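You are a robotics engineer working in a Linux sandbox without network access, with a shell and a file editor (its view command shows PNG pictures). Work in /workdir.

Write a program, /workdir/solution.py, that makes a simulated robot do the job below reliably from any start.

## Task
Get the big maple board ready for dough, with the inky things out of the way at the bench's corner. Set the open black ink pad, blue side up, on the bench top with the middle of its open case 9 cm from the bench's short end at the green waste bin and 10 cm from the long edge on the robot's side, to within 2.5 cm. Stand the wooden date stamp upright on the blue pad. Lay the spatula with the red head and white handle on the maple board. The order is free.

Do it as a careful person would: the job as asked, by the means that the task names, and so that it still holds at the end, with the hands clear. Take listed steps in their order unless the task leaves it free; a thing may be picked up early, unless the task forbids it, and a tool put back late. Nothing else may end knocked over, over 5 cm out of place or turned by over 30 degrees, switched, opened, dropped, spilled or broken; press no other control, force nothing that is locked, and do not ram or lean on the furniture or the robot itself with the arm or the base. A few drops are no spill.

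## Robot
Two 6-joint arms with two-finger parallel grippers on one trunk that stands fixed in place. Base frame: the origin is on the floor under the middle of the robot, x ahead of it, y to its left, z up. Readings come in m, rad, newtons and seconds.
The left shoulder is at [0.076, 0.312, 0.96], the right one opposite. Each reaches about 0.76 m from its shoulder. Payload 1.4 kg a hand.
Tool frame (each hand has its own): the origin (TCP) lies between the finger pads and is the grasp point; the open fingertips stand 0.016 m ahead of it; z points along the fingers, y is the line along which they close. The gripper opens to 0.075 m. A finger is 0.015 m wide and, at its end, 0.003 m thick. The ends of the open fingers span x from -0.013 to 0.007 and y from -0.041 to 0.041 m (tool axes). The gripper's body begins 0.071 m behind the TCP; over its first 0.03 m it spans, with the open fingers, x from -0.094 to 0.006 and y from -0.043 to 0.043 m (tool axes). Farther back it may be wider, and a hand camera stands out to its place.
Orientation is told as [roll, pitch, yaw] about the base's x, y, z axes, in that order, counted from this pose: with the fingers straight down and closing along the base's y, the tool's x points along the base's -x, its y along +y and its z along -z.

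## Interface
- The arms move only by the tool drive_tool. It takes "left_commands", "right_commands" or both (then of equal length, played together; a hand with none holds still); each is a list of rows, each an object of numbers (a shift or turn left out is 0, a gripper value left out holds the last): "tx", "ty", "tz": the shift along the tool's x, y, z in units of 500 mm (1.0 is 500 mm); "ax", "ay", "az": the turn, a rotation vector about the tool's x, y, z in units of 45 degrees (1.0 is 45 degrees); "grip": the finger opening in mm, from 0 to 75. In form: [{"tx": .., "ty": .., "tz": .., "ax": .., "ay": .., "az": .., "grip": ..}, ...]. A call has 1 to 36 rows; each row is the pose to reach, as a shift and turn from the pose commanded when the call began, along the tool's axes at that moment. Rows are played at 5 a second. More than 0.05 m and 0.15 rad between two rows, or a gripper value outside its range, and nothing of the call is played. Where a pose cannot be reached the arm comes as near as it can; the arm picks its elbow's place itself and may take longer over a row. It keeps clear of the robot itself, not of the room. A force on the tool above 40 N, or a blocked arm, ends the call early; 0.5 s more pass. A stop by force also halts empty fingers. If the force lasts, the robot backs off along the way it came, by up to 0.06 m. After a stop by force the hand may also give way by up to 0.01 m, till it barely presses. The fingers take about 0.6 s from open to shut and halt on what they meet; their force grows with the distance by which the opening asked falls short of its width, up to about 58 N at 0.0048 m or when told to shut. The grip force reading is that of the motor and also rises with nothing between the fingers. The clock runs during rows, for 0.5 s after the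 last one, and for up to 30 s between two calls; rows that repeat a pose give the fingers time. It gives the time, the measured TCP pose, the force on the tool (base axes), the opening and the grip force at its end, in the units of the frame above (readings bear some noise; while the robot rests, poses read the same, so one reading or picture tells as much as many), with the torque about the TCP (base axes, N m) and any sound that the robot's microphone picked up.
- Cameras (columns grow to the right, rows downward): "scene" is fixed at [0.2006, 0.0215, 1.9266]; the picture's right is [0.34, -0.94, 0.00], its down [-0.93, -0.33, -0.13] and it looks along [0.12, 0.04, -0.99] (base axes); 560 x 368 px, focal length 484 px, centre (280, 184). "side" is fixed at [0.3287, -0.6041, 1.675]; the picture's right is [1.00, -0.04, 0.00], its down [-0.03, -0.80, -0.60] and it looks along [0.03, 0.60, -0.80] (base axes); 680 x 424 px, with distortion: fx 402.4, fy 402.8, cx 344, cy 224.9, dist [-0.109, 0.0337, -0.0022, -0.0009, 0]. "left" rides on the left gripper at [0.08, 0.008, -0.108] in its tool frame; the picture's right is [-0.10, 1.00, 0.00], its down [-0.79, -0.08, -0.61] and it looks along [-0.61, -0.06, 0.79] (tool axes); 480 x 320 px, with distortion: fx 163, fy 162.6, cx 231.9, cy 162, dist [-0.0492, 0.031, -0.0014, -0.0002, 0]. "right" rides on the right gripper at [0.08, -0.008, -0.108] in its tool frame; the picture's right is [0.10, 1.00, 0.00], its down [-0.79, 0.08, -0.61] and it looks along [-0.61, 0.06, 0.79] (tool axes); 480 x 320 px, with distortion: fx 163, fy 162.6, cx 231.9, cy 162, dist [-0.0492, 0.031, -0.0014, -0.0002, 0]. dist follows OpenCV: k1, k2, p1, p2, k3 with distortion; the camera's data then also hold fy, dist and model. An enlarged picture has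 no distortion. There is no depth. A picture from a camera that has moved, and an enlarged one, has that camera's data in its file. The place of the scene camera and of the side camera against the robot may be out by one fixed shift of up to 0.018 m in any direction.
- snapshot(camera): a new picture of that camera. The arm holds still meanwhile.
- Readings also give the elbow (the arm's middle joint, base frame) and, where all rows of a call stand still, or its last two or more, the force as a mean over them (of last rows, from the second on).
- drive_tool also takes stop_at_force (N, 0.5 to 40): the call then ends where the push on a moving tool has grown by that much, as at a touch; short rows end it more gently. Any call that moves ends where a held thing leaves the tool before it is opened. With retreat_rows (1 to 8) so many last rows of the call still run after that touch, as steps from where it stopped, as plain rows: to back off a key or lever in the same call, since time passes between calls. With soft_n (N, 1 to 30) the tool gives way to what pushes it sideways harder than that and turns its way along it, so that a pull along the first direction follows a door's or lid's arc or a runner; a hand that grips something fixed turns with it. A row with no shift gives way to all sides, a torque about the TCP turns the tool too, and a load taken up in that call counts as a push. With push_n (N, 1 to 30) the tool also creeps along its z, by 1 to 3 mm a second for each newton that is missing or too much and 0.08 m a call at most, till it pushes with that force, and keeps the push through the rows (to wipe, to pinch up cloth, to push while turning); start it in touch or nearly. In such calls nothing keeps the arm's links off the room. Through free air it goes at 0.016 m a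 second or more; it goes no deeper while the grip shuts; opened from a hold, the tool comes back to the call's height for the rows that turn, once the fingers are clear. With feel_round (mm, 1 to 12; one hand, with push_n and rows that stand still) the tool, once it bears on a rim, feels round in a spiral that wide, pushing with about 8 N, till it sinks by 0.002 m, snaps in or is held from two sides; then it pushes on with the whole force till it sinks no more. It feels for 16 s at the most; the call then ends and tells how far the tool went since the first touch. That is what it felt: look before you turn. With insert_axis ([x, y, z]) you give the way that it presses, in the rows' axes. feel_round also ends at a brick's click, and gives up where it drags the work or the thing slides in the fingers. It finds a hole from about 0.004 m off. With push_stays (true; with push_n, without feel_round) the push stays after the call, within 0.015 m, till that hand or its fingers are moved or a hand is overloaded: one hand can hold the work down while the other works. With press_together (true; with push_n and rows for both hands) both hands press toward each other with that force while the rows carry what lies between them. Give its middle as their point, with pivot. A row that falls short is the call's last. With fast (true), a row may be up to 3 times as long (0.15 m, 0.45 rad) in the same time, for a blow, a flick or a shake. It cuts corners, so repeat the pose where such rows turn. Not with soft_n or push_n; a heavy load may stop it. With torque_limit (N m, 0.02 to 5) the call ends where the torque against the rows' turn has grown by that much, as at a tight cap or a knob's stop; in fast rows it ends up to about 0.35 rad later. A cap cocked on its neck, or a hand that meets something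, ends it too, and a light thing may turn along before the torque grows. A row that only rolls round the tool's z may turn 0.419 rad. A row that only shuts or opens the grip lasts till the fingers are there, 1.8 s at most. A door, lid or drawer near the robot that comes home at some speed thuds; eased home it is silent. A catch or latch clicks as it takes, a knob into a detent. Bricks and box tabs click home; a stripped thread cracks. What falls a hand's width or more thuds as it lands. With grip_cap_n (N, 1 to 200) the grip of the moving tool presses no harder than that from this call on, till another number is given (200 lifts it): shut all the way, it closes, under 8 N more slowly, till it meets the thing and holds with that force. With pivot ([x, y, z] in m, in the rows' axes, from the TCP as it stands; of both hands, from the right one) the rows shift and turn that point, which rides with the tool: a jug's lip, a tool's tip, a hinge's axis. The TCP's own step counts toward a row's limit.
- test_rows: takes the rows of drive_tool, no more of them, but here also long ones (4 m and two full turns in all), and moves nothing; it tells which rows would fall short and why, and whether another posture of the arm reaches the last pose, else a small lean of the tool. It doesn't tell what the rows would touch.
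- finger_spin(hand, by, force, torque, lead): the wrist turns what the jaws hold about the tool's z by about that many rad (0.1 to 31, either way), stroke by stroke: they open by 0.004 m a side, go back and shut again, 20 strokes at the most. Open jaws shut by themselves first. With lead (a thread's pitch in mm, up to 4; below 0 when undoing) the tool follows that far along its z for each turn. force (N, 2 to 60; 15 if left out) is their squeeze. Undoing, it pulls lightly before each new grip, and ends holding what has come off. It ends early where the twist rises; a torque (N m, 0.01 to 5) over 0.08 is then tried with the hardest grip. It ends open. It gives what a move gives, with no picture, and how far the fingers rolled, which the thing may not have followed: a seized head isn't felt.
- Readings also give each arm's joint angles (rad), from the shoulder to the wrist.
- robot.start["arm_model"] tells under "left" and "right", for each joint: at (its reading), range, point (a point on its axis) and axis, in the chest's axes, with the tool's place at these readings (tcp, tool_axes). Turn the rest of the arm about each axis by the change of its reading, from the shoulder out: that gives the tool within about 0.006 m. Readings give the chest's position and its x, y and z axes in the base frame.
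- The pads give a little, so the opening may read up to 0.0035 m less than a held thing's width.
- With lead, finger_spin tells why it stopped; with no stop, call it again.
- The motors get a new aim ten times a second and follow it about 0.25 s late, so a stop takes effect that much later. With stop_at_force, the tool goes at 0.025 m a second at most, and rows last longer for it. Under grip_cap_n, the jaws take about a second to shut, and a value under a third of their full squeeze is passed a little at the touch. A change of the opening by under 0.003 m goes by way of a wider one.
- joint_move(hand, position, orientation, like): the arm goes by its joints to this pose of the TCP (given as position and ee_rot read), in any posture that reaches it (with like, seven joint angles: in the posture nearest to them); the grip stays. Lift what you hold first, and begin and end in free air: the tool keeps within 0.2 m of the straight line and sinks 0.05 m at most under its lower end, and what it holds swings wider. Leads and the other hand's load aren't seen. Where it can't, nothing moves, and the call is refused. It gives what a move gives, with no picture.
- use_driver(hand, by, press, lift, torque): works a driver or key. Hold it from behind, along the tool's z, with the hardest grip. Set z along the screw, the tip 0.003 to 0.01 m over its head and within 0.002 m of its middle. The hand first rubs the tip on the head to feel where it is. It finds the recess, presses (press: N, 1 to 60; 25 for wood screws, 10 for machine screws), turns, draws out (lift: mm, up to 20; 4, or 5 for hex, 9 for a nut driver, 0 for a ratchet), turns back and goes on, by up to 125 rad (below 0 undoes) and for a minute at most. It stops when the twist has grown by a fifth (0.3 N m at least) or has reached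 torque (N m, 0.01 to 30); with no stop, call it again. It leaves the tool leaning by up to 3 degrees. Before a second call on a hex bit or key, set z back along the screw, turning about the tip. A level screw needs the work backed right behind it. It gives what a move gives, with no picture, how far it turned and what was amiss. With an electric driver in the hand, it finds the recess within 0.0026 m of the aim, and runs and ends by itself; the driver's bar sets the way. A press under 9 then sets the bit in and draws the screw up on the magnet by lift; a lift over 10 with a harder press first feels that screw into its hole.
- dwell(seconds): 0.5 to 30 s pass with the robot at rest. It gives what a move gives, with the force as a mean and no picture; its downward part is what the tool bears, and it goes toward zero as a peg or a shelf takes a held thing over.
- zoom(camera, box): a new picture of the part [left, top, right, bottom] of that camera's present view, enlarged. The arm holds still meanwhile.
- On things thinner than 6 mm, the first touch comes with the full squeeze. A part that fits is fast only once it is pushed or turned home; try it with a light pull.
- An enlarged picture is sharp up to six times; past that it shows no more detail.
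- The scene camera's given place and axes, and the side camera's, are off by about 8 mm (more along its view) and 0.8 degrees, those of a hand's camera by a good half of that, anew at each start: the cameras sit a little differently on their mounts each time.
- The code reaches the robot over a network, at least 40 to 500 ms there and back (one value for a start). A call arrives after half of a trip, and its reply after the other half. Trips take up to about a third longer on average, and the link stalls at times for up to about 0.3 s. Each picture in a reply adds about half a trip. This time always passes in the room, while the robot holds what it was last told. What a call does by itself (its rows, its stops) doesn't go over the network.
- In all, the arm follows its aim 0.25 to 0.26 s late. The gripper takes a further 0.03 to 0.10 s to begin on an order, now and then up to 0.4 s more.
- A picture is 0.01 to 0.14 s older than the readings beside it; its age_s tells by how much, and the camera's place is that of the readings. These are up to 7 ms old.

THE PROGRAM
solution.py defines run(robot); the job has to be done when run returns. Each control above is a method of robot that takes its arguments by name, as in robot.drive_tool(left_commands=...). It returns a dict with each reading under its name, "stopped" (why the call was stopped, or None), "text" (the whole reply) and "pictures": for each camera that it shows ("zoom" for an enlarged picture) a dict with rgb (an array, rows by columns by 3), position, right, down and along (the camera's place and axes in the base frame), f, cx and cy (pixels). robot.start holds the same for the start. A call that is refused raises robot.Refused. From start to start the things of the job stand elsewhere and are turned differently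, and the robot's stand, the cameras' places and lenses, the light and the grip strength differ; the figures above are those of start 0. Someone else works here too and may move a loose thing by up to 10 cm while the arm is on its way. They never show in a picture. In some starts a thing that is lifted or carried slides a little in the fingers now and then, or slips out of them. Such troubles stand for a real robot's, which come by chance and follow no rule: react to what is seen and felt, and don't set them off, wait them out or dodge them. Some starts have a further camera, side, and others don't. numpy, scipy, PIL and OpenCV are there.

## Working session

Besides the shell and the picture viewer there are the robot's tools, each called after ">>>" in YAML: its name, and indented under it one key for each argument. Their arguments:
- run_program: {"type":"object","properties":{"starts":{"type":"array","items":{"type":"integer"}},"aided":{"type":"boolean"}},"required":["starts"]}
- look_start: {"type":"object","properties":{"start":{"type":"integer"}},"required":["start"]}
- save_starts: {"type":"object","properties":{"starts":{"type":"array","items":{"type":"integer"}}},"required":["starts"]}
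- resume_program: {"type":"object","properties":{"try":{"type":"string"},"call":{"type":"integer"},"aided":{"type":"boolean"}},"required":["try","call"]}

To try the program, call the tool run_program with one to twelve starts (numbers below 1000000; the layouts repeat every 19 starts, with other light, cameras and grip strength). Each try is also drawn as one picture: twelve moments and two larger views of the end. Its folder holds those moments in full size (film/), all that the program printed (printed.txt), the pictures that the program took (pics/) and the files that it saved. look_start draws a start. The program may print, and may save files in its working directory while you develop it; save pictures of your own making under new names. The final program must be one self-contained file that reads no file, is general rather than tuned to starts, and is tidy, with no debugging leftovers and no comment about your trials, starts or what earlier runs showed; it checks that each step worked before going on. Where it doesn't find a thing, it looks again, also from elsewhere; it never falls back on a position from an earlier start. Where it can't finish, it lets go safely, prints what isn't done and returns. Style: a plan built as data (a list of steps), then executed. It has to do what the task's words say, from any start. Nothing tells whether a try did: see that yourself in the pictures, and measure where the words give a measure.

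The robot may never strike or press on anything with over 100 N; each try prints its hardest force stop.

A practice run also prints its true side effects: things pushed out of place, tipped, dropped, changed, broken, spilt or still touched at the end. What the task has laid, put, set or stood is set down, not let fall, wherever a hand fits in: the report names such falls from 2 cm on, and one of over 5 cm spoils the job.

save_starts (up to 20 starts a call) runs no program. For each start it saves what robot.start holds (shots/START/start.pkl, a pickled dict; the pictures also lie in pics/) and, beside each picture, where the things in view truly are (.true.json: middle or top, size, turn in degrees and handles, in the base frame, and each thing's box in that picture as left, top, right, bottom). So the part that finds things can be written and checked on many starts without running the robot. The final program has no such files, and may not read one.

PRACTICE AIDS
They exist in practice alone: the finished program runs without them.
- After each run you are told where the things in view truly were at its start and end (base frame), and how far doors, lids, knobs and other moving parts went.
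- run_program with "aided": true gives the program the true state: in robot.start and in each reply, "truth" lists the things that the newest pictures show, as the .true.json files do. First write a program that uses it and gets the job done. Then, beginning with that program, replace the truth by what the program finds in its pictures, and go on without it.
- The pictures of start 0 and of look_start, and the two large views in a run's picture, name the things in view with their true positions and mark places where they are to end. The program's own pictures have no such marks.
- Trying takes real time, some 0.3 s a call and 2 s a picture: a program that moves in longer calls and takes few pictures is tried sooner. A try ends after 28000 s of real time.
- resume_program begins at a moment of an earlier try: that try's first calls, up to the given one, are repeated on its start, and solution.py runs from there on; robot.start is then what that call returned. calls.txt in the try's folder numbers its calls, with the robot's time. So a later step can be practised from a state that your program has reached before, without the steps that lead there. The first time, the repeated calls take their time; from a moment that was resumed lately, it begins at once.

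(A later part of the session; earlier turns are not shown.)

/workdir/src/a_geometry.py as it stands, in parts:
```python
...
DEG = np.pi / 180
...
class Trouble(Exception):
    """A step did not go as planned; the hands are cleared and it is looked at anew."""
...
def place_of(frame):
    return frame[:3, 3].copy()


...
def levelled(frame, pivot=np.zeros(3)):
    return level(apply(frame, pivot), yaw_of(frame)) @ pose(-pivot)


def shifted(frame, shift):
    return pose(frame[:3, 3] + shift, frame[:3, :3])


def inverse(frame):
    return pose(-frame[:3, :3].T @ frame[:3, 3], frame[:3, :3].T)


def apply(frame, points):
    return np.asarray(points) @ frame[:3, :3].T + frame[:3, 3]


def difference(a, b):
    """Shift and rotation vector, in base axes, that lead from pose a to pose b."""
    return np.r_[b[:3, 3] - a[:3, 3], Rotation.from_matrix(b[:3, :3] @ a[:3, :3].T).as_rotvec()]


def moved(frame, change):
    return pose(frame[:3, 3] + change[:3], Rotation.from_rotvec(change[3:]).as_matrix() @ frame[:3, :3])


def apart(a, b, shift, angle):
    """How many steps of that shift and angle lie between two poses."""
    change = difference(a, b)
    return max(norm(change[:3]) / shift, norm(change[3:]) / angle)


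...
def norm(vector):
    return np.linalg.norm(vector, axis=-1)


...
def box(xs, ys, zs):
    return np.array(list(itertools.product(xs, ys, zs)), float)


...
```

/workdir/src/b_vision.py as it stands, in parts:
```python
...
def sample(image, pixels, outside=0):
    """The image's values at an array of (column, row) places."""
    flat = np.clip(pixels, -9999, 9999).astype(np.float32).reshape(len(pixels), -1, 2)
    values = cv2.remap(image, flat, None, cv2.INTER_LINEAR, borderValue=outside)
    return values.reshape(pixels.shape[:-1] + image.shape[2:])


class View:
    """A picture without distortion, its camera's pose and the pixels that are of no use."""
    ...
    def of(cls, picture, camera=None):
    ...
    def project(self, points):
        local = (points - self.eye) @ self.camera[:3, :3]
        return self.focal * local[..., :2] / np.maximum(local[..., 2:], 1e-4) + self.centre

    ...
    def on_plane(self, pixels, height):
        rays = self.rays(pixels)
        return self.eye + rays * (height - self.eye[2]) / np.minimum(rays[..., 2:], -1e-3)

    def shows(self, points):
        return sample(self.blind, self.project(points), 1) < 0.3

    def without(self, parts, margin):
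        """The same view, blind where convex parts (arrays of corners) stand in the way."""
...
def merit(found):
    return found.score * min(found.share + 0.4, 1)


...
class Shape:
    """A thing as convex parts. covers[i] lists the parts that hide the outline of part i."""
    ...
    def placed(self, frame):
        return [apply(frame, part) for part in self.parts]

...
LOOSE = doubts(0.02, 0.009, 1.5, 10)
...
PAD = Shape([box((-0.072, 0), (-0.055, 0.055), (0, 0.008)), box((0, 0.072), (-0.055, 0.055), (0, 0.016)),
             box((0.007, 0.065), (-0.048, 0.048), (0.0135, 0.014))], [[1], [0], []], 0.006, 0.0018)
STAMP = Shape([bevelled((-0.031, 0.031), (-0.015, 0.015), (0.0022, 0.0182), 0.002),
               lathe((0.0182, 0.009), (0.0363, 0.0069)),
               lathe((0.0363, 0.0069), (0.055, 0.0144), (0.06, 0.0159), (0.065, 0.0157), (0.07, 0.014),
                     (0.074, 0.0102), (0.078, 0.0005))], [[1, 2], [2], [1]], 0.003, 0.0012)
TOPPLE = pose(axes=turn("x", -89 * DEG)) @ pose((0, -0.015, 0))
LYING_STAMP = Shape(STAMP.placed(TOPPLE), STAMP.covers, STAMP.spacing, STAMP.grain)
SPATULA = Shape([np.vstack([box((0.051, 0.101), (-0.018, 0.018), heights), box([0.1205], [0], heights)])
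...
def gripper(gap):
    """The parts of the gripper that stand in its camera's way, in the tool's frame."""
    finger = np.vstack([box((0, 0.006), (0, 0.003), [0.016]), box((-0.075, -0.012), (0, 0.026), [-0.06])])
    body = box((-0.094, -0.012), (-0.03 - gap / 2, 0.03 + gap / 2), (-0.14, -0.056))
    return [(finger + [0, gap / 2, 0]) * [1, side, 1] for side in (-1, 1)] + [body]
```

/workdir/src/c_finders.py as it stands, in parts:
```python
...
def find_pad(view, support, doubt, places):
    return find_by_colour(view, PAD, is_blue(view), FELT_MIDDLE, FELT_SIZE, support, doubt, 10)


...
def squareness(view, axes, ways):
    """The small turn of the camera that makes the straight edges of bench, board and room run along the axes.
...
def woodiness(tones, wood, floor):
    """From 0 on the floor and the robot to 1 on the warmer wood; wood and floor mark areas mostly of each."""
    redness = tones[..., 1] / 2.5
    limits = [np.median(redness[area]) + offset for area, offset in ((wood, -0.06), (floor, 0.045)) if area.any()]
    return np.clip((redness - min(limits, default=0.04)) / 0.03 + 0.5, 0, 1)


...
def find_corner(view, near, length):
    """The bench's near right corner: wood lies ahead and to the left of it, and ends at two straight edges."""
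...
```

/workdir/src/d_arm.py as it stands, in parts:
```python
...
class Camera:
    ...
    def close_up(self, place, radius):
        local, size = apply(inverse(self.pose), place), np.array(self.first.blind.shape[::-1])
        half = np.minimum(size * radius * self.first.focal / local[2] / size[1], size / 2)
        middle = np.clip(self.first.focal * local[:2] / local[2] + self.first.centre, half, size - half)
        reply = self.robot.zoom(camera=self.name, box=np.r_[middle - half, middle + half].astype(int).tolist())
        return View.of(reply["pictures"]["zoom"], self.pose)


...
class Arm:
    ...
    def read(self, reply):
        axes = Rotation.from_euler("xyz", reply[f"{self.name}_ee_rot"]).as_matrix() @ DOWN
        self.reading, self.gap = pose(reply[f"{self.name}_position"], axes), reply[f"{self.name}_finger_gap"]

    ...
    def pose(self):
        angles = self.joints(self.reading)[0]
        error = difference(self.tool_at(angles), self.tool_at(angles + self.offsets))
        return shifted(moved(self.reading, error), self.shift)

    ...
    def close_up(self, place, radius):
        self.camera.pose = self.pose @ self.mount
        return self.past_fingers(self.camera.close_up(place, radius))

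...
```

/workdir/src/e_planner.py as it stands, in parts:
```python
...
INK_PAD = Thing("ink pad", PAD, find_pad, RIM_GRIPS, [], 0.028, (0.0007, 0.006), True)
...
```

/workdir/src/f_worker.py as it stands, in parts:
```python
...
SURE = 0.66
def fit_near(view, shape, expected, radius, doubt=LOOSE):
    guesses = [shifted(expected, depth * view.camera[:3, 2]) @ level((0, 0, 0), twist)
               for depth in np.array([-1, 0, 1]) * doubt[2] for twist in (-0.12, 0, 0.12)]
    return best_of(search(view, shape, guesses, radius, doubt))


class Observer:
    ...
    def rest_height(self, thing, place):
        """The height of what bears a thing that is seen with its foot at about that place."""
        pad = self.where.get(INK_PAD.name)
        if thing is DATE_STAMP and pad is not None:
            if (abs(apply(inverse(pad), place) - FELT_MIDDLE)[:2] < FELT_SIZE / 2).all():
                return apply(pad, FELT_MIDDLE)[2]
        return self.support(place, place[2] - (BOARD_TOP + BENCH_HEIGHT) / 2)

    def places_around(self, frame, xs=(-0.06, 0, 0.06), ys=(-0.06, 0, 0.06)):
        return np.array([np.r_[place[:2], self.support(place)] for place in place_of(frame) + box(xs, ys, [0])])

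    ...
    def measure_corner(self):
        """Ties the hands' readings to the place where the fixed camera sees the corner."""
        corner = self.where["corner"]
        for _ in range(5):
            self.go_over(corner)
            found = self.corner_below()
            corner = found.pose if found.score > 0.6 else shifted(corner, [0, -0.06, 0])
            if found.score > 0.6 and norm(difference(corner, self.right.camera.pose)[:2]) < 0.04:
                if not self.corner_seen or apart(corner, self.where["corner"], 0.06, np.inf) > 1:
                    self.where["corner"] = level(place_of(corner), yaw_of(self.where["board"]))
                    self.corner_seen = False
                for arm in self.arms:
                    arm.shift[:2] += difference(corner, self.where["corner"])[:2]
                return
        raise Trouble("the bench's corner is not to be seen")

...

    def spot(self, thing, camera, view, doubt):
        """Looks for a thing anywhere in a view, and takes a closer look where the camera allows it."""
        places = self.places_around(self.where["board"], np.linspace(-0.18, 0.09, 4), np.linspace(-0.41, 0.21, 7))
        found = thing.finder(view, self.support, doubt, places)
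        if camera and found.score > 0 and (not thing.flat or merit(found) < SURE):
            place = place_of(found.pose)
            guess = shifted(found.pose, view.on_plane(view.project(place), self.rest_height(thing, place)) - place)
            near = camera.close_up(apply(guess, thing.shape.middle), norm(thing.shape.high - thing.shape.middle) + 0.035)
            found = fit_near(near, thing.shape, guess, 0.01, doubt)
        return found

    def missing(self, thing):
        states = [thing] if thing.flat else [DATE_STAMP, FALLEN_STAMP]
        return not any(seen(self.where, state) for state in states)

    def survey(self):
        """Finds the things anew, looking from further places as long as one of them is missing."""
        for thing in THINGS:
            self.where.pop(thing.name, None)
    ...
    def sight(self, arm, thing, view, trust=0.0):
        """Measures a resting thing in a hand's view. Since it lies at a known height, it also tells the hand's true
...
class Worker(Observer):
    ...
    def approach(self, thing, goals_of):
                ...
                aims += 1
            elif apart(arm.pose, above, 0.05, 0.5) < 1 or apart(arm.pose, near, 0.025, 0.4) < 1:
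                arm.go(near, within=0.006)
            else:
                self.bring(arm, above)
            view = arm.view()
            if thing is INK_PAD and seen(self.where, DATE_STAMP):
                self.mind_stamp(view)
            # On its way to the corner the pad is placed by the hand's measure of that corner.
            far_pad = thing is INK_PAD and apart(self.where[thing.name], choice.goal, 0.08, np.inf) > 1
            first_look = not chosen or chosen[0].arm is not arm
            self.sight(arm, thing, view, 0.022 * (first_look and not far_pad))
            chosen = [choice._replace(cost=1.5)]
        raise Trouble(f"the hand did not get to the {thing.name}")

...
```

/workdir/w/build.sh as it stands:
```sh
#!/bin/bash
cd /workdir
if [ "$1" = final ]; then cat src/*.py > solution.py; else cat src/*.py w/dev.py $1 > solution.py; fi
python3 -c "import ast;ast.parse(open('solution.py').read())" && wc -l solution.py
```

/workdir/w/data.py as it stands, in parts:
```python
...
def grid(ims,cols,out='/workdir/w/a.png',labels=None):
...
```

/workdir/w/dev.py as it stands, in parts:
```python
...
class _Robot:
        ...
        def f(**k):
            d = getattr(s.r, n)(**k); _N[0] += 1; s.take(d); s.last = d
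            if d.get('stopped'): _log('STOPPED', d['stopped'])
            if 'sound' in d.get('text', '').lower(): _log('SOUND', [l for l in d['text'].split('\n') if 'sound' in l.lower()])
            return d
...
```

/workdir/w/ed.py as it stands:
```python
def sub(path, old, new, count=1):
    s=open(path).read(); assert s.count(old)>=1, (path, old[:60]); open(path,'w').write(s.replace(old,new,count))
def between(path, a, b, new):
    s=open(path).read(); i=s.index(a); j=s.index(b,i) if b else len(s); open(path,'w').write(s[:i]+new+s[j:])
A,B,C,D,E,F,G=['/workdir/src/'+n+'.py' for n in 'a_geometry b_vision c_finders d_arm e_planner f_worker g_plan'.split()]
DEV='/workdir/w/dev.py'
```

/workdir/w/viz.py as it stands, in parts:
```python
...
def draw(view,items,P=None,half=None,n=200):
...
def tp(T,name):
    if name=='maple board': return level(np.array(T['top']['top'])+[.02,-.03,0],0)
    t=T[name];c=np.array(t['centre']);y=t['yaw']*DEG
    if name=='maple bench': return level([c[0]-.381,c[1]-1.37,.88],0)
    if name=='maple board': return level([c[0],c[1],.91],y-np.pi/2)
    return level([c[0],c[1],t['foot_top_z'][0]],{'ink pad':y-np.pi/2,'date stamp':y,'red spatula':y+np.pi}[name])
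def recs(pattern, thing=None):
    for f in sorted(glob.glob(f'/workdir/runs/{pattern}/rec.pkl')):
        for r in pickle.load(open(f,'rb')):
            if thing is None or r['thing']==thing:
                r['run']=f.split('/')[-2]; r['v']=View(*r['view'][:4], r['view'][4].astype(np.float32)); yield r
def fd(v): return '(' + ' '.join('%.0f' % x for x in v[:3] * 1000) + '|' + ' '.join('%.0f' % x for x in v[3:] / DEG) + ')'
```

```bash
cd /workdir && cat > w/corners.py <<'E'
from viz import *
import re
out=[]
for d in sorted(glob.glob('/workdir/runs/0[12]*_start*')):
    if not os.path.exists(d+'/log.txt') or not os.path.exists(d+'/rec.pkl'): continue
    calls=[l.split() for l in open(d+'/calls.txt') if l[0].isdigit()]
    pc=[int(c[0]) for c in calls if c[3] in('snapshot','zoom')]
    files=[f for f in sorted(glob.glob(d+'/pics/*.png')) if '/000_' not in f]
    if len(pc)!=len(files): print('mismatch',d); continue
    F=dict(zip(pc,files)); R=pickle.load(open(d+'/rec.pkl','rb'))
    if not R or 'maple bench' not in R[0]['truth']: continue
    corner=tp(R[0]['truth'],'maple bench')
    def pic(f):
        j=json.load(open(f[:-3]+'json')); j['rgb']=np.array(Image.open(f).convert('RGB')); return j
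    for n in [int(m) for m in re.findall(r'\[(\d+)\] corner',open(d+'/log.txt').read())][:4]:
        if n not in F or 'zoom' not in F[n] or n-1 not in F or 'right' not in F[n-1]: continue
        full=View.of(pic(F[n-1])); 
        ax=np.array([[0.10,1,0],[-.79,.08,-.61],[-.61,.06,.79]]).T; u,_,vt=np.linalg.svd(ax); mount=pose([.08,-.008,-.108],u@vt)
        def mask(v,cam):
            v=View(v.rgb,cam,v.focal,v.centre,v.blind); return v.without([apply(cam@inverse(mount),p) for p in gripper(.075)],.004)
        cam=full.camera
        for k in range(2):
            s,_=squareness(mask(full,cam),np.eye(3),np.eye(3)*(3,1)[k]*DEG); cam=moved(cam,np.r_[0,0,0,s*(3,1)[k]*DEG])
        z=mask(View.of(pic(F[n])),cam)
        p=find_pad(mask(full,cam),lambda p:.88,LOOSE,None)
        if merit(p)>.66: z=z.without(PAD.placed(p.pose),.006)
        out.append((d.split('/')[-1]+':%d'%n,(z.rgb,z.camera,z.focal,z.centre,z.blind),corner))
pickle.dump(out,open('/workdir/w/corners.pkl','wb')); print(len(out))
E
python3 w/corners.py; cat > w/t.py <<'E'
from viz import *
C=pickle.load(open('/workdir/w/corners.pkl','rb'))
rows=[]
for name,v,c in C:
    v=View(*v); f=find_corner(v,v.eye,.13); e=difference(c,f.pose)
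    rows.append(((v.rgb.min(2)>240).mean(),name,f.score,e,v,f))
rows.sort(key=lambda r:-r[0])
for r in rows:
    if r[0]>.05 or r[2]<.8 or norm(r[3][:2])>.02: print('%.2f %s %.2f'%r[:3],fd(r[3]))
print(len(rows),np.percentile([r[2] for r in rows],[0,5,25,50]))
pick=rows[:6]+sorted(rows,key=lambda r:r[4].rgb.mean())[:2]+sorted(rows[6:],key=lambda r:r[2])[:4]
grid([draw(r[4],[(Shape([box((0,.2),(0,.2),(-.001,0))],[[]],.004,.003),r[5].pose)],None,.7) for r in pick],4,labels=['%s %.2f'%r[1:3] for r in pick])
E
time python3 w/t.py
```

```text
97
0.31 020_start133:69 0.51 (93 8 0|0 0 -1)
0.22 020_start133:123 0.55 (91 10 0|0 0 -2)
0.21 020_start133:16 0.66 (65 5 0|0 0 -1)
0.11 020_start120:16 0.69 (75 -5 0|0 0 -2)
0.10 020_start127:64 0.56 (5 1 0|0 0 0)
0.09 020_start120:73 0.68 (92 -6 0|0 0 0)
0.08 018_start106:16 0.89 (1 2 0|0 0 0)
0.08 020_start120:124 0.65 (90 -3 0|0 0 0)
0.08 016_start18:53 0.80 (-6 4 0|0 0 1)
0.06 020_start127:16 0.70 (3 -1 0|0 0 -1)
0.05 018_start106:67 0.88 (3 0 0|0 0 0)
0.02 018_start109:74 0.76 (17 5 0|0 0 0)
0.01 018_start110:65 0.77 (-0 2 0|0 0 -1)
0.01 018_start8:18 0.73 (-1 12 0|0 0 -1)
0.00 018_start109:16 0.48 (12 12 0|0 0 -4)
0.00 015_start8:49 0.71 (1 9 0|0 0 -1)
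0.00 019_start118:16 0.77 (9 1 0|0 0 -1)
0.00 019_start113:101 0.77 (-6 4 0|0 0 0)
0.00 015_start1:75 0.76 (-7 2 0|0 0 0)
0.00 019_start111:95 0.69 (3 0 0|0 0 0)
0.00 016_start8:15 0.79 (-2 11 0|0 0 0)
0.00 016_start43:13 0.79 (16 3 0|0 0 2)
0.00 016_start47:58 0.79 (-3 3 0|0 0 -1)
0.00 016_start8:55 0.77 (-4 14 0|0 0 0)
0.00 018_start101:16 0.71 (20 -1 0|0 0 3)
0.00 018_start109:20 0.90 (20 1 0|0 0 1)
0.00 018_start8:66 0.78 (-1 11 0|0 0 0)
0.00 020_start123:16 0.68 (7 4 0|0 0 1)
97 [0.4822 0.6554 0.8006 0.8838]
real	0m40.588s
user	0m40.914s
sys	0m2.027s
```

View /workdir/w/a.png

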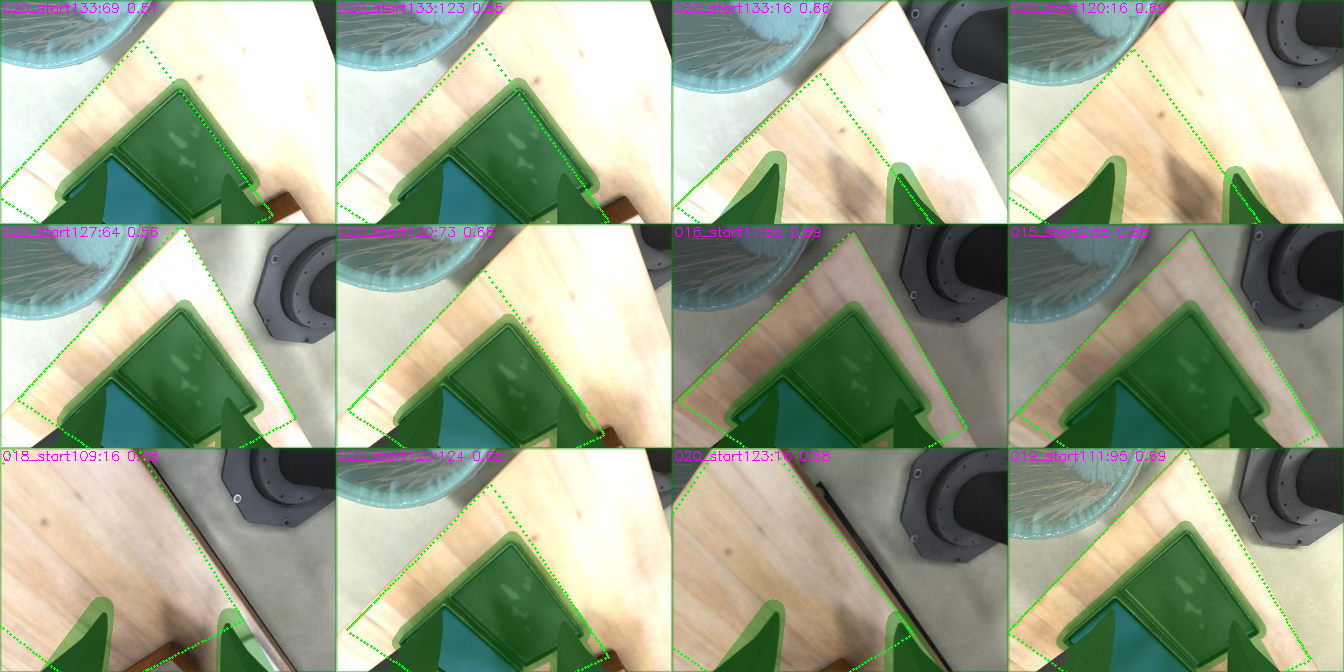

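```bash
cd /workdir && cat > w/t.py <<'E'
from viz import *
C=pickle.load(open('/workdir/w/corners.pkl','rb'))
rows=[];done=set()
for name,v,c in C:
    key=name.split('_')[1].split(':')[0]
    if key in done: continue
    done.add(key)
    v=View(*v)
    def col(xs,ys):
        P=apply(c,box(np.linspace(*xs,12),np.linspace(*ys,12),[0])); P=P[v.shows(P)]
        return np.median(sample(v.rgb,v.project(P)),0).astype(int) if len(P) else np.zeros(3,int)
    rows.append((key,col((.015,.04),(.03,.12)),col((.07,.13),(.015,.03)),col((.07,.15),(-.05,-.015)),np.percentile(v.rgb.reshape(-1,3),99.8,axis=0).astype(int)))
rows.sort(key=lambda r:-r[1].sum())
for r in rows[:16]+rows[-3:]: print(*r)
print('floor brightest'); rows.sort(key=lambda r:-r[3][0])
for r in rows[:5]: print(*r)
print(len(rows))
E
python3 w/t.py
```

```text
start133 [255 255 255] [254 234 202] [139 181 191] [255 255 255]
start120 [255 255 246] [255 227 186] [127 152 145] [255 255 255]
start106 [253 250 243] [200 185 161] [108 146 159] [255 255 255]
start118 [255 252 222] [249 210 164] [147 180 176] [255 255 239]
start124 [254 244 230] [239 220 187] [112 138 145] [255 255 250]
start127 [254 240 223] [254 231 198] [109 128 123] [255 255 255]
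start8 [251 238 214] [213 185 148] [124 163 157] [255 255 239]
start103 [239 227 217] [223 207 183] [116 161 169] [255 255 252]
start113 [252 226 202] [230 198 161] [127 159 158] [255 255 237]
start12 [248 222 199] [222 191 155] [103 116 110] [255 248 230]
start128 [245 220 204] [209 179 148] [115 146 149] [252 229 216]
start110 [239 216 201] [210 181 150] [100 113 113] [252 234 222]
start9 [239 217 197] [204 176 144] [127 167 163] [255 246 231]
start43 [234 218 200] [222 197 165] [ 90 108 103] [249 236 224]
start6 [230 217 203] [172 152 129] [107 141 145] [239 230 219]
start18 [228 212 205] [210 191 167] [181 191 194] [255 248 247]
start119 [177 169 158] [171 155 133] [59 74 73] [197 190 182]
start17 [186 165 151] [164 135 114] [85 97 97] [198 178 169]
start2 [180 163 147] [136 118  97] [ 86 102 100] [205 190 178]
floor brightest
start18 [228 212 205] [210 191 167] [181 191 194] [255 248 247]
start111 [238 211 176] [242 207 159] [172 174 153] [255 252 222]
start115 [212 194 179] [187 163 134] [156 163 155] [231 221 211]
start118 [255 252 222] [249 210 164] [147 180 176] [255 255 239]
start102 [230 209 190] [183 155 125] [145 150 140] [252 233 212]
47
```

```bash
cd /workdir && cp -r src bak/src_020 && python3 - <<'E'
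import sys; sys.path.insert(0,'w')
from ed import *
between(C,'def woodiness','def straightness','''def woodiness(tones, wood, floor):
    """From 0 on the floor and the robot to 1 on the wood, which is warmer or else shines with glare.
    wood and floor mark areas mostly of each."""
    redness, bright = tones[..., 1] / 2.5, np.exp(tones @ [1, 2 / 7.5, 1 / 7.5]) - 20
    limits = [np.median(redness[area]) + offset for area, offset in ((wood, -0.06), (floor, 0.045)) if area.any()]
    glare = bright > max(242, np.median(bright[floor]) + 12 if floor.any() else 0)
    return np.clip((redness - min(limits, default=0.04)) / 0.03 + 0.5, glare, 1)


''')
E
cat > w/t.py <<'E'
from viz import *
C=pickle.load(open('/workdir/w/corners.pkl','rb'))
from multiprocessing import Pool
def job(a):
    (name,v,c),gain=a
    rgb=np.clip(v[0]*np.array(gain),0,255).astype(np.uint8)
    v=View(rgb,*v[1:]); f=find_corner(v,v.eye,.13); return name,f.score,difference(c,f.pose)
cv2.setNumThreads(1)
base=None
for gain in (1,1.12,1.25,.6,(1.08,1,.9),(.9,1,1.08)):
    with Pool(os.cpu_count()) as p: rows=p.map(job,[(c,gain) for c in C])
    base=base or rows
    print(gain,np.percentile([r[1] for r in rows],[0,5,25,50]))
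    for r,b in zip(rows,base):
        if r[1]<.7 or norm(r[2][:2]-b[2][:2]*(gain!=1))>(.02 if gain==1 else .006): print('   %s %.2f'%r[:2],fd(r[2]))
E
nproc; time python3 w/t.py
```

```text
2
1 [0.4822 0.6825 0.8679 0.8883]
   018_start101:16 0.71 (20 -1 0|0 0 3)
   018_start109:16 0.48 (12 12 0|0 0 -4)
   018_start109:20 0.90 (20 1 0|0 0 1)
   020_start120:73 0.68 (92 -6 0|0 0 0)
   020_start120:124 0.65 (90 -3 0|0 0 0)
   020_start123:16 0.68 (7 4 0|0 0 1)
   020_start133:69 0.51 (93 8 0|0 0 -1)
   020_start133:123 0.55 (91 10 0|0 0 -2)
1.12 [0.45   0.6641 0.863  0.8861]
   018_start109:16 0.48 (12 12 0|0 0 -4)
   020_start120:73 0.58 (97 -9 0|0 0 2)
   020_start120:124 0.54 (108 -2 0|0 0 -2)
   020_start123:16 0.69 (7 4 0|0 0 1)
   020_start133:69 0.45 (59 192 0|0 0 0)
   020_start133:123 0.46 (61 190 0|0 0 5)
1.25 [0.4073 0.4554 0.7989 0.8647]
   015_start8:49 0.49 (55 11 0|0 0 -3)
   016_start47:58 0.69 (-4 1 0|0 0 -1)
   016_start8:15 0.68 (68 14 0|0 0 -2)
   016_start8:55 0.50 (48 16 0|0 0 -1)
   018_start109:16 0.48 (12 12 0|0 0 -4)
   018_start8:18 0.62 (70 13 0|0 0 -1)
   019_start111:16 0.41 (-86 -31 0|0 0 8)
   019_start111:95 0.44 (50 2 0|0 0 -1)
   019_start113:16 0.66 (-5 1 0|0 0 2)
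   019_start118:16 0.43 (-62 -32 0|0 0 7)
   020_start120:16 0.44 (-32 -13 0|0 0 4)
   020_start120:73 0.46 (70 175 0|0 0 8)
   020_start120:124 0.46 (69 182 0|0 0 5)
   020_start123:16 0.68 (7 4 0|0 0 1)
   020_start127:16 0.65 (4 -4 0|0 0 1)
   020_start127:64 0.67 (3 3 0|0 0 -1)
   020_start133:16 0.64 (1 4 0|0 0 -1)
   020_start133:69 0.55 (-1 15 0|0 0 -4)
   020_start133:123 0.43 (61 196 0|0 0 -2)
0.6 [0.4811 0.6554 0.7819 0.8778]
   018_start109:16 0.48 (12 12 0|0 0 -4)
   019_start111:95 0.68 (3 0 0|0 0 0)
   020_start120:16 0.68 (75 -5 0|0 0 -2)
   020_start120:73 0.66 (92 -6 0|0 0 0)
   020_start120:124 0.63 (90 -3 0|0 0 0)
   020_start123:16 0.68 (7 4 0|0 0 1)
   020_start127:16 0.69 (3 -1 0|0 0 -1)
   020_start127:64 0.56 (5 1 0|0 0 0)
   020_start133:16 0.66 (65 5 0|0 0 -1)
   020_start133:69 0.51 (93 8 0|0 0 -1)
   020_start133:123 0.55 (91 10 0|0 0 -2)
(1.08, 1, 0.9) [0.4822 0.665  0.8691 0.8891]
   018_start109:16 0.48 (12 12 0|0 0 -4)
   020_start120:16 0.81 (6 -2 0|0 0 -3)
   020_start120:73 0.58 (97 -9 0|0 0 2)
   020_start120:124 0.55 (93 -7 0|0 0 1)
   020_start123:16 0.69 (7 4 0|0 0 1)
   020_start133:69 0.50 (93 8 0|0 0 -1)
   020_start133:123 0.55 (91 9 0|0 0 -1)
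(0.9, 1, 1.08) [0.482  0.6456 0.7868 0.8822]
   018_start101:16 0.70 (20 -1 0|0 0 3)
   018_start109:16 0.48 (12 12 0|0 0 -4)
   019_start111:95 0.68 (3 0 0|0 0 0)
   020_start120:16 0.69 (75 -5 0|0 0 -2)
   020_start120:73 0.68 (92 -6 0|0 0 0)
   020_start120:124 0.65 (90 -3 0|0 0 0)
   020_start123:16 0.68 (7 4 0|0 0 1)
   020_start127:16 0.68 (3 -1 0|0 0 -1)
   020_start127:64 0.55 (3 3 0|0 0 -1)
   020_start133:16 0.64 (65 7 0|0 0 -2)
   020_start133:69 0.48 (93 8 0|0 0 -1)
   020_start133:123 0.55 (91 10 0|0 0 -2)
real	2m28.407s
user	4m36.771s
sys	0m1.035s
```

```bash
cd /workdir && python3 - <<'E'
import sys; sys.path.insert(0,'w')
from ed import *
between(C,'def woodiness','def straightness','''def woodiness(tones, wood, floor):
    """From 0 on the floor and the robot to 1 on the wood, which is warmer or else shines with glare.
    wood and floor mark areas mostly of each."""
    redness, red_value = tones[..., 1] / 2.5, np.exp(tones @ [1, 2 / 7.5, 1 / 7.5]) - 20
    limits = [np.median(redness[area]) + offset for area, offset in ((wood, -0.06), (floor, 0.045)) if area.any()]
    return np.clip((redness - min(limits, default=0.04)) / 0.03 + 0.5, red_value > 246, 1)


''')
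E
sed -i 's/for gain in (1,1.12,1.25,.6,(1.08,1,.9),(.9,1,1.08))/for gain in (1,1.12,1.25)/' w/t.py; python3 w/t.py; ls shots | wc -l; cat w/t2.py | head -30
```

```text
1 [0.4822 0.701  0.8679 0.8883]
   018_start101:16 0.71 (20 -1 0|0 0 3)
   018_start109:16 0.48 (12 12 0|0 0 -4)
   018_start109:20 0.90 (20 1 0|0 0 1)
   020_start120:124 0.65 (6 0 0|0 0 -2)
   020_start123:16 0.68 (7 4 0|0 0 1)
   020_start133:69 0.60 (5 7 0|0 0 0)
   020_start133:123 0.59 (6 7 0|0 0 0)
1.12 [0.4824 0.7015 0.8662 0.8861]
   018_start109:16 0.48 (12 12 0|0 0 -4)
   020_start120:124 0.65 (6 0 0|0 0 -2)
   020_start123:16 0.69 (7 4 0|0 0 1)
   020_start133:69 0.57 (1 13 0|0 0 -3)
   020_start133:123 0.57 (2 13 0|0 0 -3)
1.25 [0.4073 0.5526 0.8052 0.8668]
   015_start8:49 0.66 (1 9 0|0 0 0)
   016_start47:58 0.69 (-4 1 0|0 0 -1)
   018_start109:16 0.48 (12 12 0|0 0 -4)
   019_start111:16 0.41 (-86 -31 0|0 0 8)
   019_start113:16 0.66 (-5 1 0|0 0 2)
   019_start118:16 0.43 (-62 -32 0|0 0 7)
   020_start120:16 0.44 (-32 -13 0|0 0 4)
   020_start120:73 0.69 (5 -1 0|0 0 -2)
   020_start120:124 0.62 (4 4 0|0 0 -3)
   020_start123:16 0.68 (7 4 0|0 0 1)
   020_start127:16 0.65 (4 -4 0|0 0 1)
   020_start127:64 0.68 (3 3 0|0 0 -1)
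   020_start133:16 0.64 (1 4 0|0 0 -1)
   020_start133:69 0.55 (1 11 0|0 0 -2)
   020_start133:123 0.55 (6 6 0|0 0 1)
60
from data import *
ims=[]
for s,D in list(sets())[3:6]:
  for tag in ('tips_left','tips_right','tips2'):
    c=D[tag]['pic'];ims.append(c['rgb'][::2,::2]);print(c['rgb'].shape,c['rgb'].dtype,c['f'],c['cx'],c['cy'],c['position'],D[tag]['hand'][1])
grid(ims,3)
```

```bash
cd /workdir && for s in 120 133 127; do echo == $s; grep -E "sight spatula|hold spatula|spot (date|fallen|spatula)|TROUBLE|END" runs/020_start$s/log.txt | sed 's/TRUE.*//; s/corr.*//' | cut -c1-130 | awk '!/spot spatula scene/ || c++<1' | awk '!/spot date stamp scene 0.[789]/ || c++<2'; done
```

```text
== 120
[20] spot date stamp scene 0.85/1.00 err (30 4 0 | -0.0 -0.0 179.1) 
[20] spot spatula scene 0.81/1.00 err (31 11 0 | 0.0 -0.0 -0.5) 
[77] spot date stamp scene 0.86/1.00 err (30 4 -0 | -0.0 -0.0 179.3) 
[177] spot date stamp scene 0.42/1.00 err (-255 97 -30 | 0.0 -0.0 -176.7) 
[178] spot fallen stamp scene 0.33/1.00 err (735 -110 880 | -0.0 0.0 -23.0) 
[180] spot date stamp side 0.89/1.00 err (5 -3 0 | 0.0 0.0 -179.4) 
[278] spot date stamp scene 0.41/1.00 err (-255 97 -30 | -0.0 0.0 -176.7) 
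[279] spot fallen stamp scene 0.33/1.00 err (552 -267 880 | 0.0 -0.0 -40.6) 
[281] spot date stamp side 0.89/1.00 err (5 -3 0 | 0.0 0.0 -179.4) 
[339] spot date stamp scene 0.40/1.00 err (-255 97 -30 | 0.0 -0.0 -176.5) 
[340] spot fallen stamp scene 0.33/1.00 err (736 -111 880 | -0.0 -0.0 -21.3) 
[342] spot date stamp side 0.89/1.00 err (5 -3 0 | 0.0 0.0 -179.4) 
[364] TROUBLE in transfer test drop
[368] spot date stamp scene 0.41/1.00 err (-207 -17 -29 | -0.0 -0.0 132.3) 
[369] spot fallen stamp scene 0.77/1.00 err (605 215 910 | 0.0 -0.0 -43.0) 
[372] TROUBLE in sight the left hand does not see the fallen stamp
[375] spot date stamp scene 0.40/1.00 err (-207 -17 -29 | -0.0 0.0 132.2) 
[376] spot fallen stamp scene 0.78/1.00 err (605 215 910 | 0.0 -0.0 -43.1) 
[379] TROUBLE in sight the left hand does not see the fallen stamp
[382] spot date stamp scene 0.41/1.00 err (-207 -17 -29 | 0.0 -0.0 132.7) 
[383] spot fallen stamp scene 0.78/1.00 err (605 215 910 | 0.0 -0.0 -43.0) 
[386] TROUBLE in sight the left hand does not see the fallen stamp
[389] spot date stamp scene 0.42/1.00 err (-207 -17 -29 | 0.0 -0.0 132.5) 
[390] spot fallen stamp scene 0.77/1.00 err (605 215 910 | 0.0 -0.0 -43.0) 
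[396] TROUBLE in sight the left hand does not see the fallen stamp
[399] spot date stamp scene 0.41/1.00 err (-207 -17 -29 | -0.0 -0.0 132.6) 
[400] spot fallen stamp scene 0.78/1.00 err (605 215 910 | 0.0 -0.0 -43.0) 
[403] TROUBLE in sight the left hand does not see the fallen stamp
[406] spot date stamp scene 0.41/1.00 err (-207 -17 -29 | -0.0 -0.0 132.5) 
[407] spot fallen stamp scene 0.78/1.00 err (605 215 910 | 0.0 -0.0 -43.0) 
[410] TROUBLE in sight the left hand does not see the fallen stamp
[413] spot date stamp scene 0.41/1.00 err (-207 -17 -29 | -0.0 -0.0 132.4) 
[414] spot fallen stamp scene 0.77/1.00 err (604 215 911 | 0.0 -0.0 -43.0) 
[417] sight spatula 0.78/1.00 err (-32 8 0 | 0.0 0.0 -0.4) 
[420] sight spatula 0.78/1.00 err (-36 3 0 | 0.0 0.0 -0.4) 
[423] sight spatula 0.81/0.95 err (-38 -1 0 | 0.0 0.0 -1.1) 
[427] sight spatula 0.80/0.89 err (-38 -2 0 | 0.0 0.0 -1.3) 
[438] hold spatula 0.78/0.55 change (-1 -0 6 | -5.1 0.2 -1.0) tilt 4.8 err (-39 -1 7 | -4.8 0.7 -2.5) 
[441] hold spatula 0.79/0.54 change (0 4 1 | 0.5 -0.2 0.4) tilt 1.6 err (-39 4 18 | 0.8 -1.4 -1.9) 
[445] hold spatula 0.77/0.55 change (0 0 1 | -0.5 -0.3 0.2) tilt 0.7 err (-38 3 17 | -0.6 -0.3 -2.1) 
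[454] hold spatula 0.74/0.54 change (-0 0 -0 | -0.5 -0.3 -0.2) tilt 3.7 err (-39 3 10 | -3.5 -1.1 -2.5) 
[460] spot date stamp scene 0.51/1.00 err (-59 -345 -15 | -0.0 0.0 52.8) 
[461] spot fallen stamp scene 0.78/1.00 err (607 216 910 | 0.0 -0.0 -44.2) 
[461] END t None pad [51.  7.  0.] yaw 8 stamp [130. 372.  15.] yaw 39 tilt 89 spatula [-17.   4.   0.]
== 133
[20] spot date stamp scene 0.87/1.00 err (22 -10 -0 | 0.0 -0.0 0.6) 
[20] spot spatula scene 0.78/1.00 err (23 -12 0 | 0.0 -0.0 0.8) 
[73] spot date stamp scene 0.86/1.00 err (22 -10 0 | 0.0 -0.0 0.6) 
[358] TROUBLE in transfer test drop
[362] spot date stamp scene 0.41/1.00 err (-193 104 -29 | 0.0 0.0 79.5) 
[363] spot fallen stamp scene 0.89/1.00 err (561 12 910 | 0.0 -0.0 11.5) 
[461] TROUBLE in transfer test put back
[507] TROUBLE in transfer the ink pad has been moved
[551] TROUBLE in sight the right hand does not see the ink pad
[597] TROUBLE in sight the right hand does not see the ink pad
[625] sight spatula 0.79/0.84 err (-38 -20 0 | 0.0 0.0 -0.5) 
[628] sight spatula 0.78/1.00 err (-36 -21 0 | 0.0 0.0 -0.0) 
[631] sight spatula 0.84/0.93 err (-36 -24 0 | 0.0 0.0 -0.1) 
[635] sight spatula 0.83/0.88 err (-35 -25 0 | 0.0 0.0 -0.1) 
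[646] hold spatula 0.75/0.59 change (0 -1 1 | -0.1 -0.0 0.3) tilt 0.4 err (-35 -26 3 | 0.2 0.3 0.4) 
[649] hold spatula 0.79/0.58 change (-0 0 -0 | 0.1 0.1 -0.1) tilt 0.8 err (-38 -21 1 | -0.1 -0.8 0.3) 
[653] hold spatula 0.75/0.58 change (-0 0 0 | -0.2 0.2 -0.1) tilt 0.3 err (-38 -21 0 | -0.2 -0.3 -0.1) 
[664] hold spatula 0.81/0.58 change (0 -0 1 | -0.2 0.1 0.2) tilt 0.7 err (-37 -21 1 | -0.4 -0.5 0.1) 
[670] END t None pad [62.  5.  0.] yaw 0 stamp [ 53. 211.  16.] yaw 88 tilt 0 spatula [ 2. 61.  0.]
== 127
[20] spot date stamp scene 0.88/1.00 err (3 11 -1 | -0.0 -0.0 0.1) 
[20] spot spatula scene 0.86/1.00 err (6 8 -0 | -0.0 0.0 0.4) 
[68] spot date stamp scene 0.88/1.00 err (3 11 -1 | -0.0 -0.0 0.1) 
[94] TROUBLE in transfer test drop
[97] spot date stamp scene 0.42/1.00 err (-194 374 -29 | -0.0 -0.0 45.2) 
[98] spot fallen stamp scene 0.77/1.00 err (588 -148 910 | -0.0 0.0 -139.4) 
[101] TROUBLE in sight the right hand does not see the fallen stamp
[104] spot date stamp scene 0.43/1.00 err (-194 374 -29 | -0.0 -0.0 44.8) 
[105] spot fallen stamp scene 0.77/1.00 err (588 -148 910 | -0.0 0.0 -139.4) 
[108] TROUBLE in sight the right hand does not see the fallen stamp
[111] spot date stamp scene 0.42/1.00 err (-194 374 -29 | -0.0 -0.0 45.0) 
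[112] spot fallen stamp scene 0.77/1.00 err (588 -148 910 | -0.0 0.0 -139.5) 
[122] TROUBLE in sight the right hand does not see the fallen stamp
[126] spot date stamp scene 0.43/1.00 err (-194 374 -29 | -0.0 -0.0 45.5) 
[127] spot fallen stamp scene 0.77/1.00 err (588 -148 910 | -0.0 0.0 -139.5) 
[138] TROUBLE in sight the right hand does not see the fallen stamp
[142] spot date stamp scene 0.43/1.00 err (-194 374 -29 | -0.0 -0.0 45.1) 
[143] spot fallen stamp scene 0.77/1.00 err (588 -148 910 | -0.0 0.0 -139.5) 
[153] TROUBLE in sight the right hand does not see the fallen stamp
[157] spot date stamp scene 0.42/1.00 err (-194 374 -29 | -0.0 -0.0 45.1) 
[158] spot fallen stamp scene 0.77/1.00 err (588 -148 910 | -0.0 0.0 -139.4) 
[168] TROUBLE in sight the right hand does not see the fallen stamp
[172] spot date stamp scene 0.42/1.00 err (-194 374 -29 | -0.0 -0.0 45.2) 
[173] spot fallen stamp scene 0.77/1.00 err (588 -148 910 | -0.0 0.0 -139.5) 
[176] sight spatula 0.88/1.00 err (6 8 0 | 0.0 0.0 0.1) 
[179] sight spatula 0.91/0.72 err (7 7 0 | 0.0 0.0 0.0) 
[185] sight spatula 0.92/0.65 err (8 9 0 | 0.0 0.0 0.4) 
[195] hold spatula 0.91/0.30 change (0 0 0 | -0.6 0.1 -0.5) tilt 0.6 err (8 10 1 | -0.6 0.3 -0.3) 
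[198] hold spatula 0.90/0.29 change (-0 -0 -0 | -0.1 0.0 -0.1) tilt 1.4 err (10 8 3 | 0.0 -1.4 -0.5) 
[202] hold spatula 0.90/0.28 change (0 0 -0 | -0.0 0.0 0.1) tilt 0.8 err (10 8 4 | 0.0 -0.8 0.3) 
[210] hold spatula 0.93/0.29 change (0 0 0 | -0.4 0.0 -0.2) tilt 0.6 err (9 8 2 | -0.4 -0.4 0.3) 
[216] spot date stamp scene 0.49/1.00 err (-103 220 1 | 0.0 -0.0 45.4) 
[217] spot fallen stamp scene 0.77/1.00 err (588 -148 910 | -0.0 0.0 -139.5) 
[217] END t None pad [-3.  1.  0.] yaw 2 stamp [ 95. 165.  15.] yaw -52 tilt 89 spatula [-92. 101.   0.]
```

```bash
cd /workdir && cat >> w/viz.py <<'E'
def picmap(run):
    d='/workdir/runs/'+run
    calls=[l.split() for l in open(d+'/calls.txt') if l[0].isdigit()]
    return dict(zip([int(c[0]) for c in calls if c[3] in('snapshot','zoom')],[f for f in sorted(glob.glob(d+'/pics/*.png')) if '/000_' not in f]))
def pic(f):
    j=json.load(open(f[:-3]+'json')); j['rgb']=np.array(Image.open(f).convert('RGB')); return j
E
cat > w/t.py <<'E'
from viz import *
F=picmap('020_start120')
ims=[pic(F[n])['rgb'] for n in (176,177,77)]
fs=sorted(glob.glob('runs/020_start120/o*FAIL*'))[:4:3]+sorted(glob.glob('runs/020_start127/o*FAIL*'))[1:4]+sorted(glob.glob('runs/020_start124/o*FAIL*'))[:1]+sorted(glob.glob('runs/020_start130/o*FAIL*'))[:1]+sorted(glob.glob('runs/020_start133/o*FAIL*'))[:2]
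print(fs)
grid(ims+[np.array(Image.open(f)) for f in fs],3)
E
python3 w/t.py
```

```text
['runs/020_start120/o372_FAILfallenstamp.jpg', 'runs/020_start120/o396_FAILfallenstamp.jpg', 'runs/020_start127/o108_FAILfallenstamp.jpg', 'runs/020_start127/o122_FAILfallenstamp.jpg', 'runs/020_start127/o138_FAILfallenstamp.jpg', 'runs/020_start124/o107_FAILfallenstamp.jpg', 'runs/020_start130/o095_FAILfallenstamp.jpg', 'runs/020_start133/o551_FAILinkpad.jpg', 'runs/020_start133/o597_FAILinkpad.jpg']
```

View /workdir/w/a.png

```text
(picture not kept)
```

```bash
cd /workdir && grep -n "red_value" src/c_finders.py && python3 - <<'E'
import sys; sys.path.insert(0,'w')
from ed import *
sub(B,'Shape(STAMP.placed(TOPPLE), STAMP.covers, STAMP.spacing, STAMP.grain)','Shape(STAMP.placed(TOPPLE), [[1, 2], [0, 2], [0, 1]], STAMP.spacing, STAMP.grain)')
between(F,'    def spot(self','    def missing','''    def spot(self, thing, camera, view, doubt):
        """Looks for a thing anywhere in a view. Where the camera allows it, the likeliest places are looked at
        closely, one after the other."""
        places = self.places_around(self.where["board"], np.linspace(-0.18, 0.09, 4), np.linspace(-0.41, 0.21, 7))
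        shape = thing.shape
        for _ in range(3):
            found = thing.finder(view, self.support, doubt, places)
            if not camera or found.score <= 0 or thing.flat and merit(found) > SURE:
                break
            place = place_of(found.pose)
            guess = shifted(found.pose, view.on_plane(view.project(place), self.rest_height(thing, place)) - place)
            near = camera.close_up(apply(guess, shape.middle), norm(shape.high - shape.middle) + 0.035)
            found, view = fit_near(near, shape, guess, 0.01, doubt), view.without(shape.placed(guess), 0.004)
            if merit(found) > SURE:
                break
        return found

''')
E
cat > w/t.py <<'E'
from viz import *
for r in recs('020*','fallen stamp'):
    f=fit_near(r['v'],LYING_STAMP,levelled(r['expected']),.04)
    print(r['run'][9:],r['n'],'%.2f/%.2f'%f[1:],fd(difference(r['expected'],f.pose)),end=' ; ')
E
python3 w/t.py
```

```text
101:    redness, red_value = tones[..., 1] / 2.5, np.exp(tones @ [1, 2 / 7.5, 1 / 7.5]) - 20
103:    return np.clip((redness - min(limits, default=0.04)) / 0.03 + 0.5, red_value > 246, 1)
119 112 0.47/1.00 (26 2 5|-0 0 5) ; 119 133 0.71/1.00 (23 21 -2|-0 0 21) ; 119 137 0.65/1.00 (-22 -5 -13|-0 -0 -3) ; 119 203 0.84/1.00 (-5 3 11|-0 -0 0) ; 119 207 0.86/1.00 (-1 -1 3|-0 -0 -0) ; 119 214 0.87/1.00 (-1 0 0|-0 -0 -0) ; 119 221 0.85/0.82 (1 -0 -4|-0 -1 -2) ; 119 224 0.50/1.00 (-2 -12 -6|-88 -13 1) ; 119 228 0.51/1.00 (-2 -15 -5|-88 -13 1) ; 119 239 0.52/1.00 (-2 -13 -6|-89 -13 1) ; 120 372 0.44/1.00 (-19 14 -14|-0 0 3) ; 120 379 0.47/1.00 (-18 13 -10|-0 0 4) ; 120 386 0.47/1.00 (-10 13 -15|-0 0 7) ; 120 393 0.50/1.00 (-15 16 -12|-0 0 5) ; 120 396 0.81/1.00 (4 -0 1|0 -0 0) ; 120 403 0.48/1.00 (-24 13 -17|-0 0 5) ; 120 410 0.50/1.00 (-20 15 -21|-1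 0 5) ; 123 104 0.82/1.00 (0 -4 -5|0 0 0) ; 123 107 0.24/1.00 (-10 8 -4|0 0 -7) ; 123 115 0.80/1.00 (-6 3 4|-0 -0 -1) ; 123 118 0.81/1.00 (-1 -0 1|0 -0 1) ; 123 122 0.79/1.00 (1 -1 -4|0 0 1) ; 123 126 0.80/0.85 (7 9 0|0 -0 -9) ; 123 129 0.47/1.00 (21 14 7|71 54 -6) ; 123 133 0.39/1.00 (14 24 -9|67 59 1) ; 123 144 0.56/1.00 (-16 17 -10|65 63 4) ; 124 107 0.82/1.00 (13 -1 3|-0 -0 -0) ; 124 114 0.81/1.00 (11 -2 5|0 -0 -0) ; 124 121 0.82/1.00 (14 5 6|0 -0 -1) ; 124 128 0.82/1.00 (18 -2 4|0 -0 -0) ; 124 135 0.81/1.00 (14 -2 2|0 -0 -0) ; 124 138 0.89/1.00 (-5 -0 -1|0 -0 0) ; 124 142 0.89/0.96 (-2 1 -1|0 -0 -1) ; 124 147 0.86/0.78 (-5 9 -0|0 -1 -9) ; 124 150 0.92/0.79 (-10 0 -1|0 -0 -9) ; 124 156 0.77/0.84 (1 2 -2|-0 -0 -1) ; 124 166 0.78/0.80 (-10 -1 3|1 1 -4) ; 124 176 0.85/1.00 (-8 -9 -14|1 -0 -0) ; 124 179 0.82/0.86 (-3 5 6|0 -0 0) ; 124 184 0.92/0.71 (0 -1 -0|0 0 -0) ; 124 189 0.90/0.44 (-2 -6 -2|-0 -0 -3) ; 124 192 0.31/0.83 (-16 -19 7|-87 13 5) ; 124 196 0.32/0.77 (-7 -16 -12|-88 13 4) ; 124 206 0.38/0.68 (-3 -17 -11|-89 13 4) ; 127 101 0.81/1.00 (5 -9 -3|-0 -0 -1) ; 127 108 0.75/1.00 (3 -10 -4|-0 -0 -0) ; 127 115 0.80/1.00 (4 -13 -5|-0 0 -2) ; 127 118 0.90/1.00 (-1 6 1|-0 0 1) ; 127 122 0.86/0.92 (-1 2 1|-0 -0 0) ; 127 130 0.82/1.00 (1 -0 -2|-0 0 -2) ; 127 133 0.89/1.00 (-2 6 1|-0 0 1) ; 127 138 0.85/0.93 (-1 2 2|0 0 0) ; 127 146 0.87/1.00 (3 -2 -1|-0 0 -2) ; 127 149 0.87/1.00 (-4 8 3|-0 -0 0) ; 127 153 0.83/0.92 (3 2 0|-0 0 -1) ; 127 161 0.82/1.00 (-2 1 -4|-0 0 -1) ; 127 164 0.90/1.00 (-2 5 2|-0 -0 0) ; 127 168 0.85/0.93 (-1 3 1|-0 -0 0) ; 128 102 0.80/1.00 (10 -0 -9|0 0 1) ; 128 105 0.83/0.89 (-2 -4 3|0 1 -0) ; 128 110 0.82/0.70 (0 -2 -0|0 -0 -1) ; 128 115 0.87/0.47 (22 -1 -2|-1 -1 12) ; 128 118 0.26/1.00 (13 18 -5|-86 8 -2) ; 128 123 0.29/0.82 (12 -4 -7|-89 13 -6) ;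 128 130 0.28/0.96 (-23 13 8|-88 15 -8) ; 130 95 0.80/1.00 (-5 -8 -1|-0 0 -0) ; 130 102 0.79/1.00 (2 -3 -1|-0 0 0) ; 130 109 0.82/1.00 (-4 -9 -0|0 0 0) ; 130 116 0.79/1.00 (1 -3 -1|-0 0 1) ; 130 123 0.80/1.00 (-3 -10 -1|-0 0 -0) ; 130 130 0.79/1.00 (2 -4 -2|-0 0 1) ; 133 366 0.42/1.00 (-34 1 -7|-0 -0 -3) ; 133 369 0.82/1.00 (4 -1 -1|0 0 0) ; 133 372 0.86/0.93 (-1 2 3|0 0 -3) ; 133 376 0.86/0.72 (1 2 -1|0 0 0) ; 133 382 0.88/0.56 (17 -6 -1|-0 -0 10) ; 133 385 0.27/0.95 (39 9 13|-87 5 1) ; 133 389 0.26/1.00 (-10 15 4|-88 13 -8) ; 133 398 0.33/0.62 (13 -33 -11|-90 8 -1) ; 
```

```bash
cd /workdir && python3 - <<'E'
import sys; sys.path.insert(0,'w')
from ed import *
sub(F,'''        raise Trouble("the bench's corner is not to be seen")''','''        if not self.corner_seen:
            raise Trouble("the bench's corner is not to be seen")''')
between(F,'            # On its way to the corner the pad','            chosen = [choice._replace(cost=1.5)]','''            # From afar the pad is placed by the hand's measure of the corner, from near by the fixed camera's.
            near_goal = apart(self.where[thing.name], choice.goal, 0.08, np.inf) < 1
            trust = 0.05 * near_goal if thing is INK_PAD else 0.022
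            first_look = not chosen or chosen[0].arm is not arm
            self.sight(arm, thing, view, trust * first_look)
''')
E
w/build.sh; awk 'length>120{print FILENAME": "FNR}' src/*.py; cat w/sum.sh
```

```text
1474 solution.py
src/e_planner.py: 91
#!/bin/bash
for f in /workdir/runs/$1*/log.txt; do echo "== $(basename $(dirname $f))"; grep -E "TROUBLE|STOPPED|SOUND|CRASH|GAUGE|END|${2:-zzzz}" $f | cut -c1-${3:-170}; done
```

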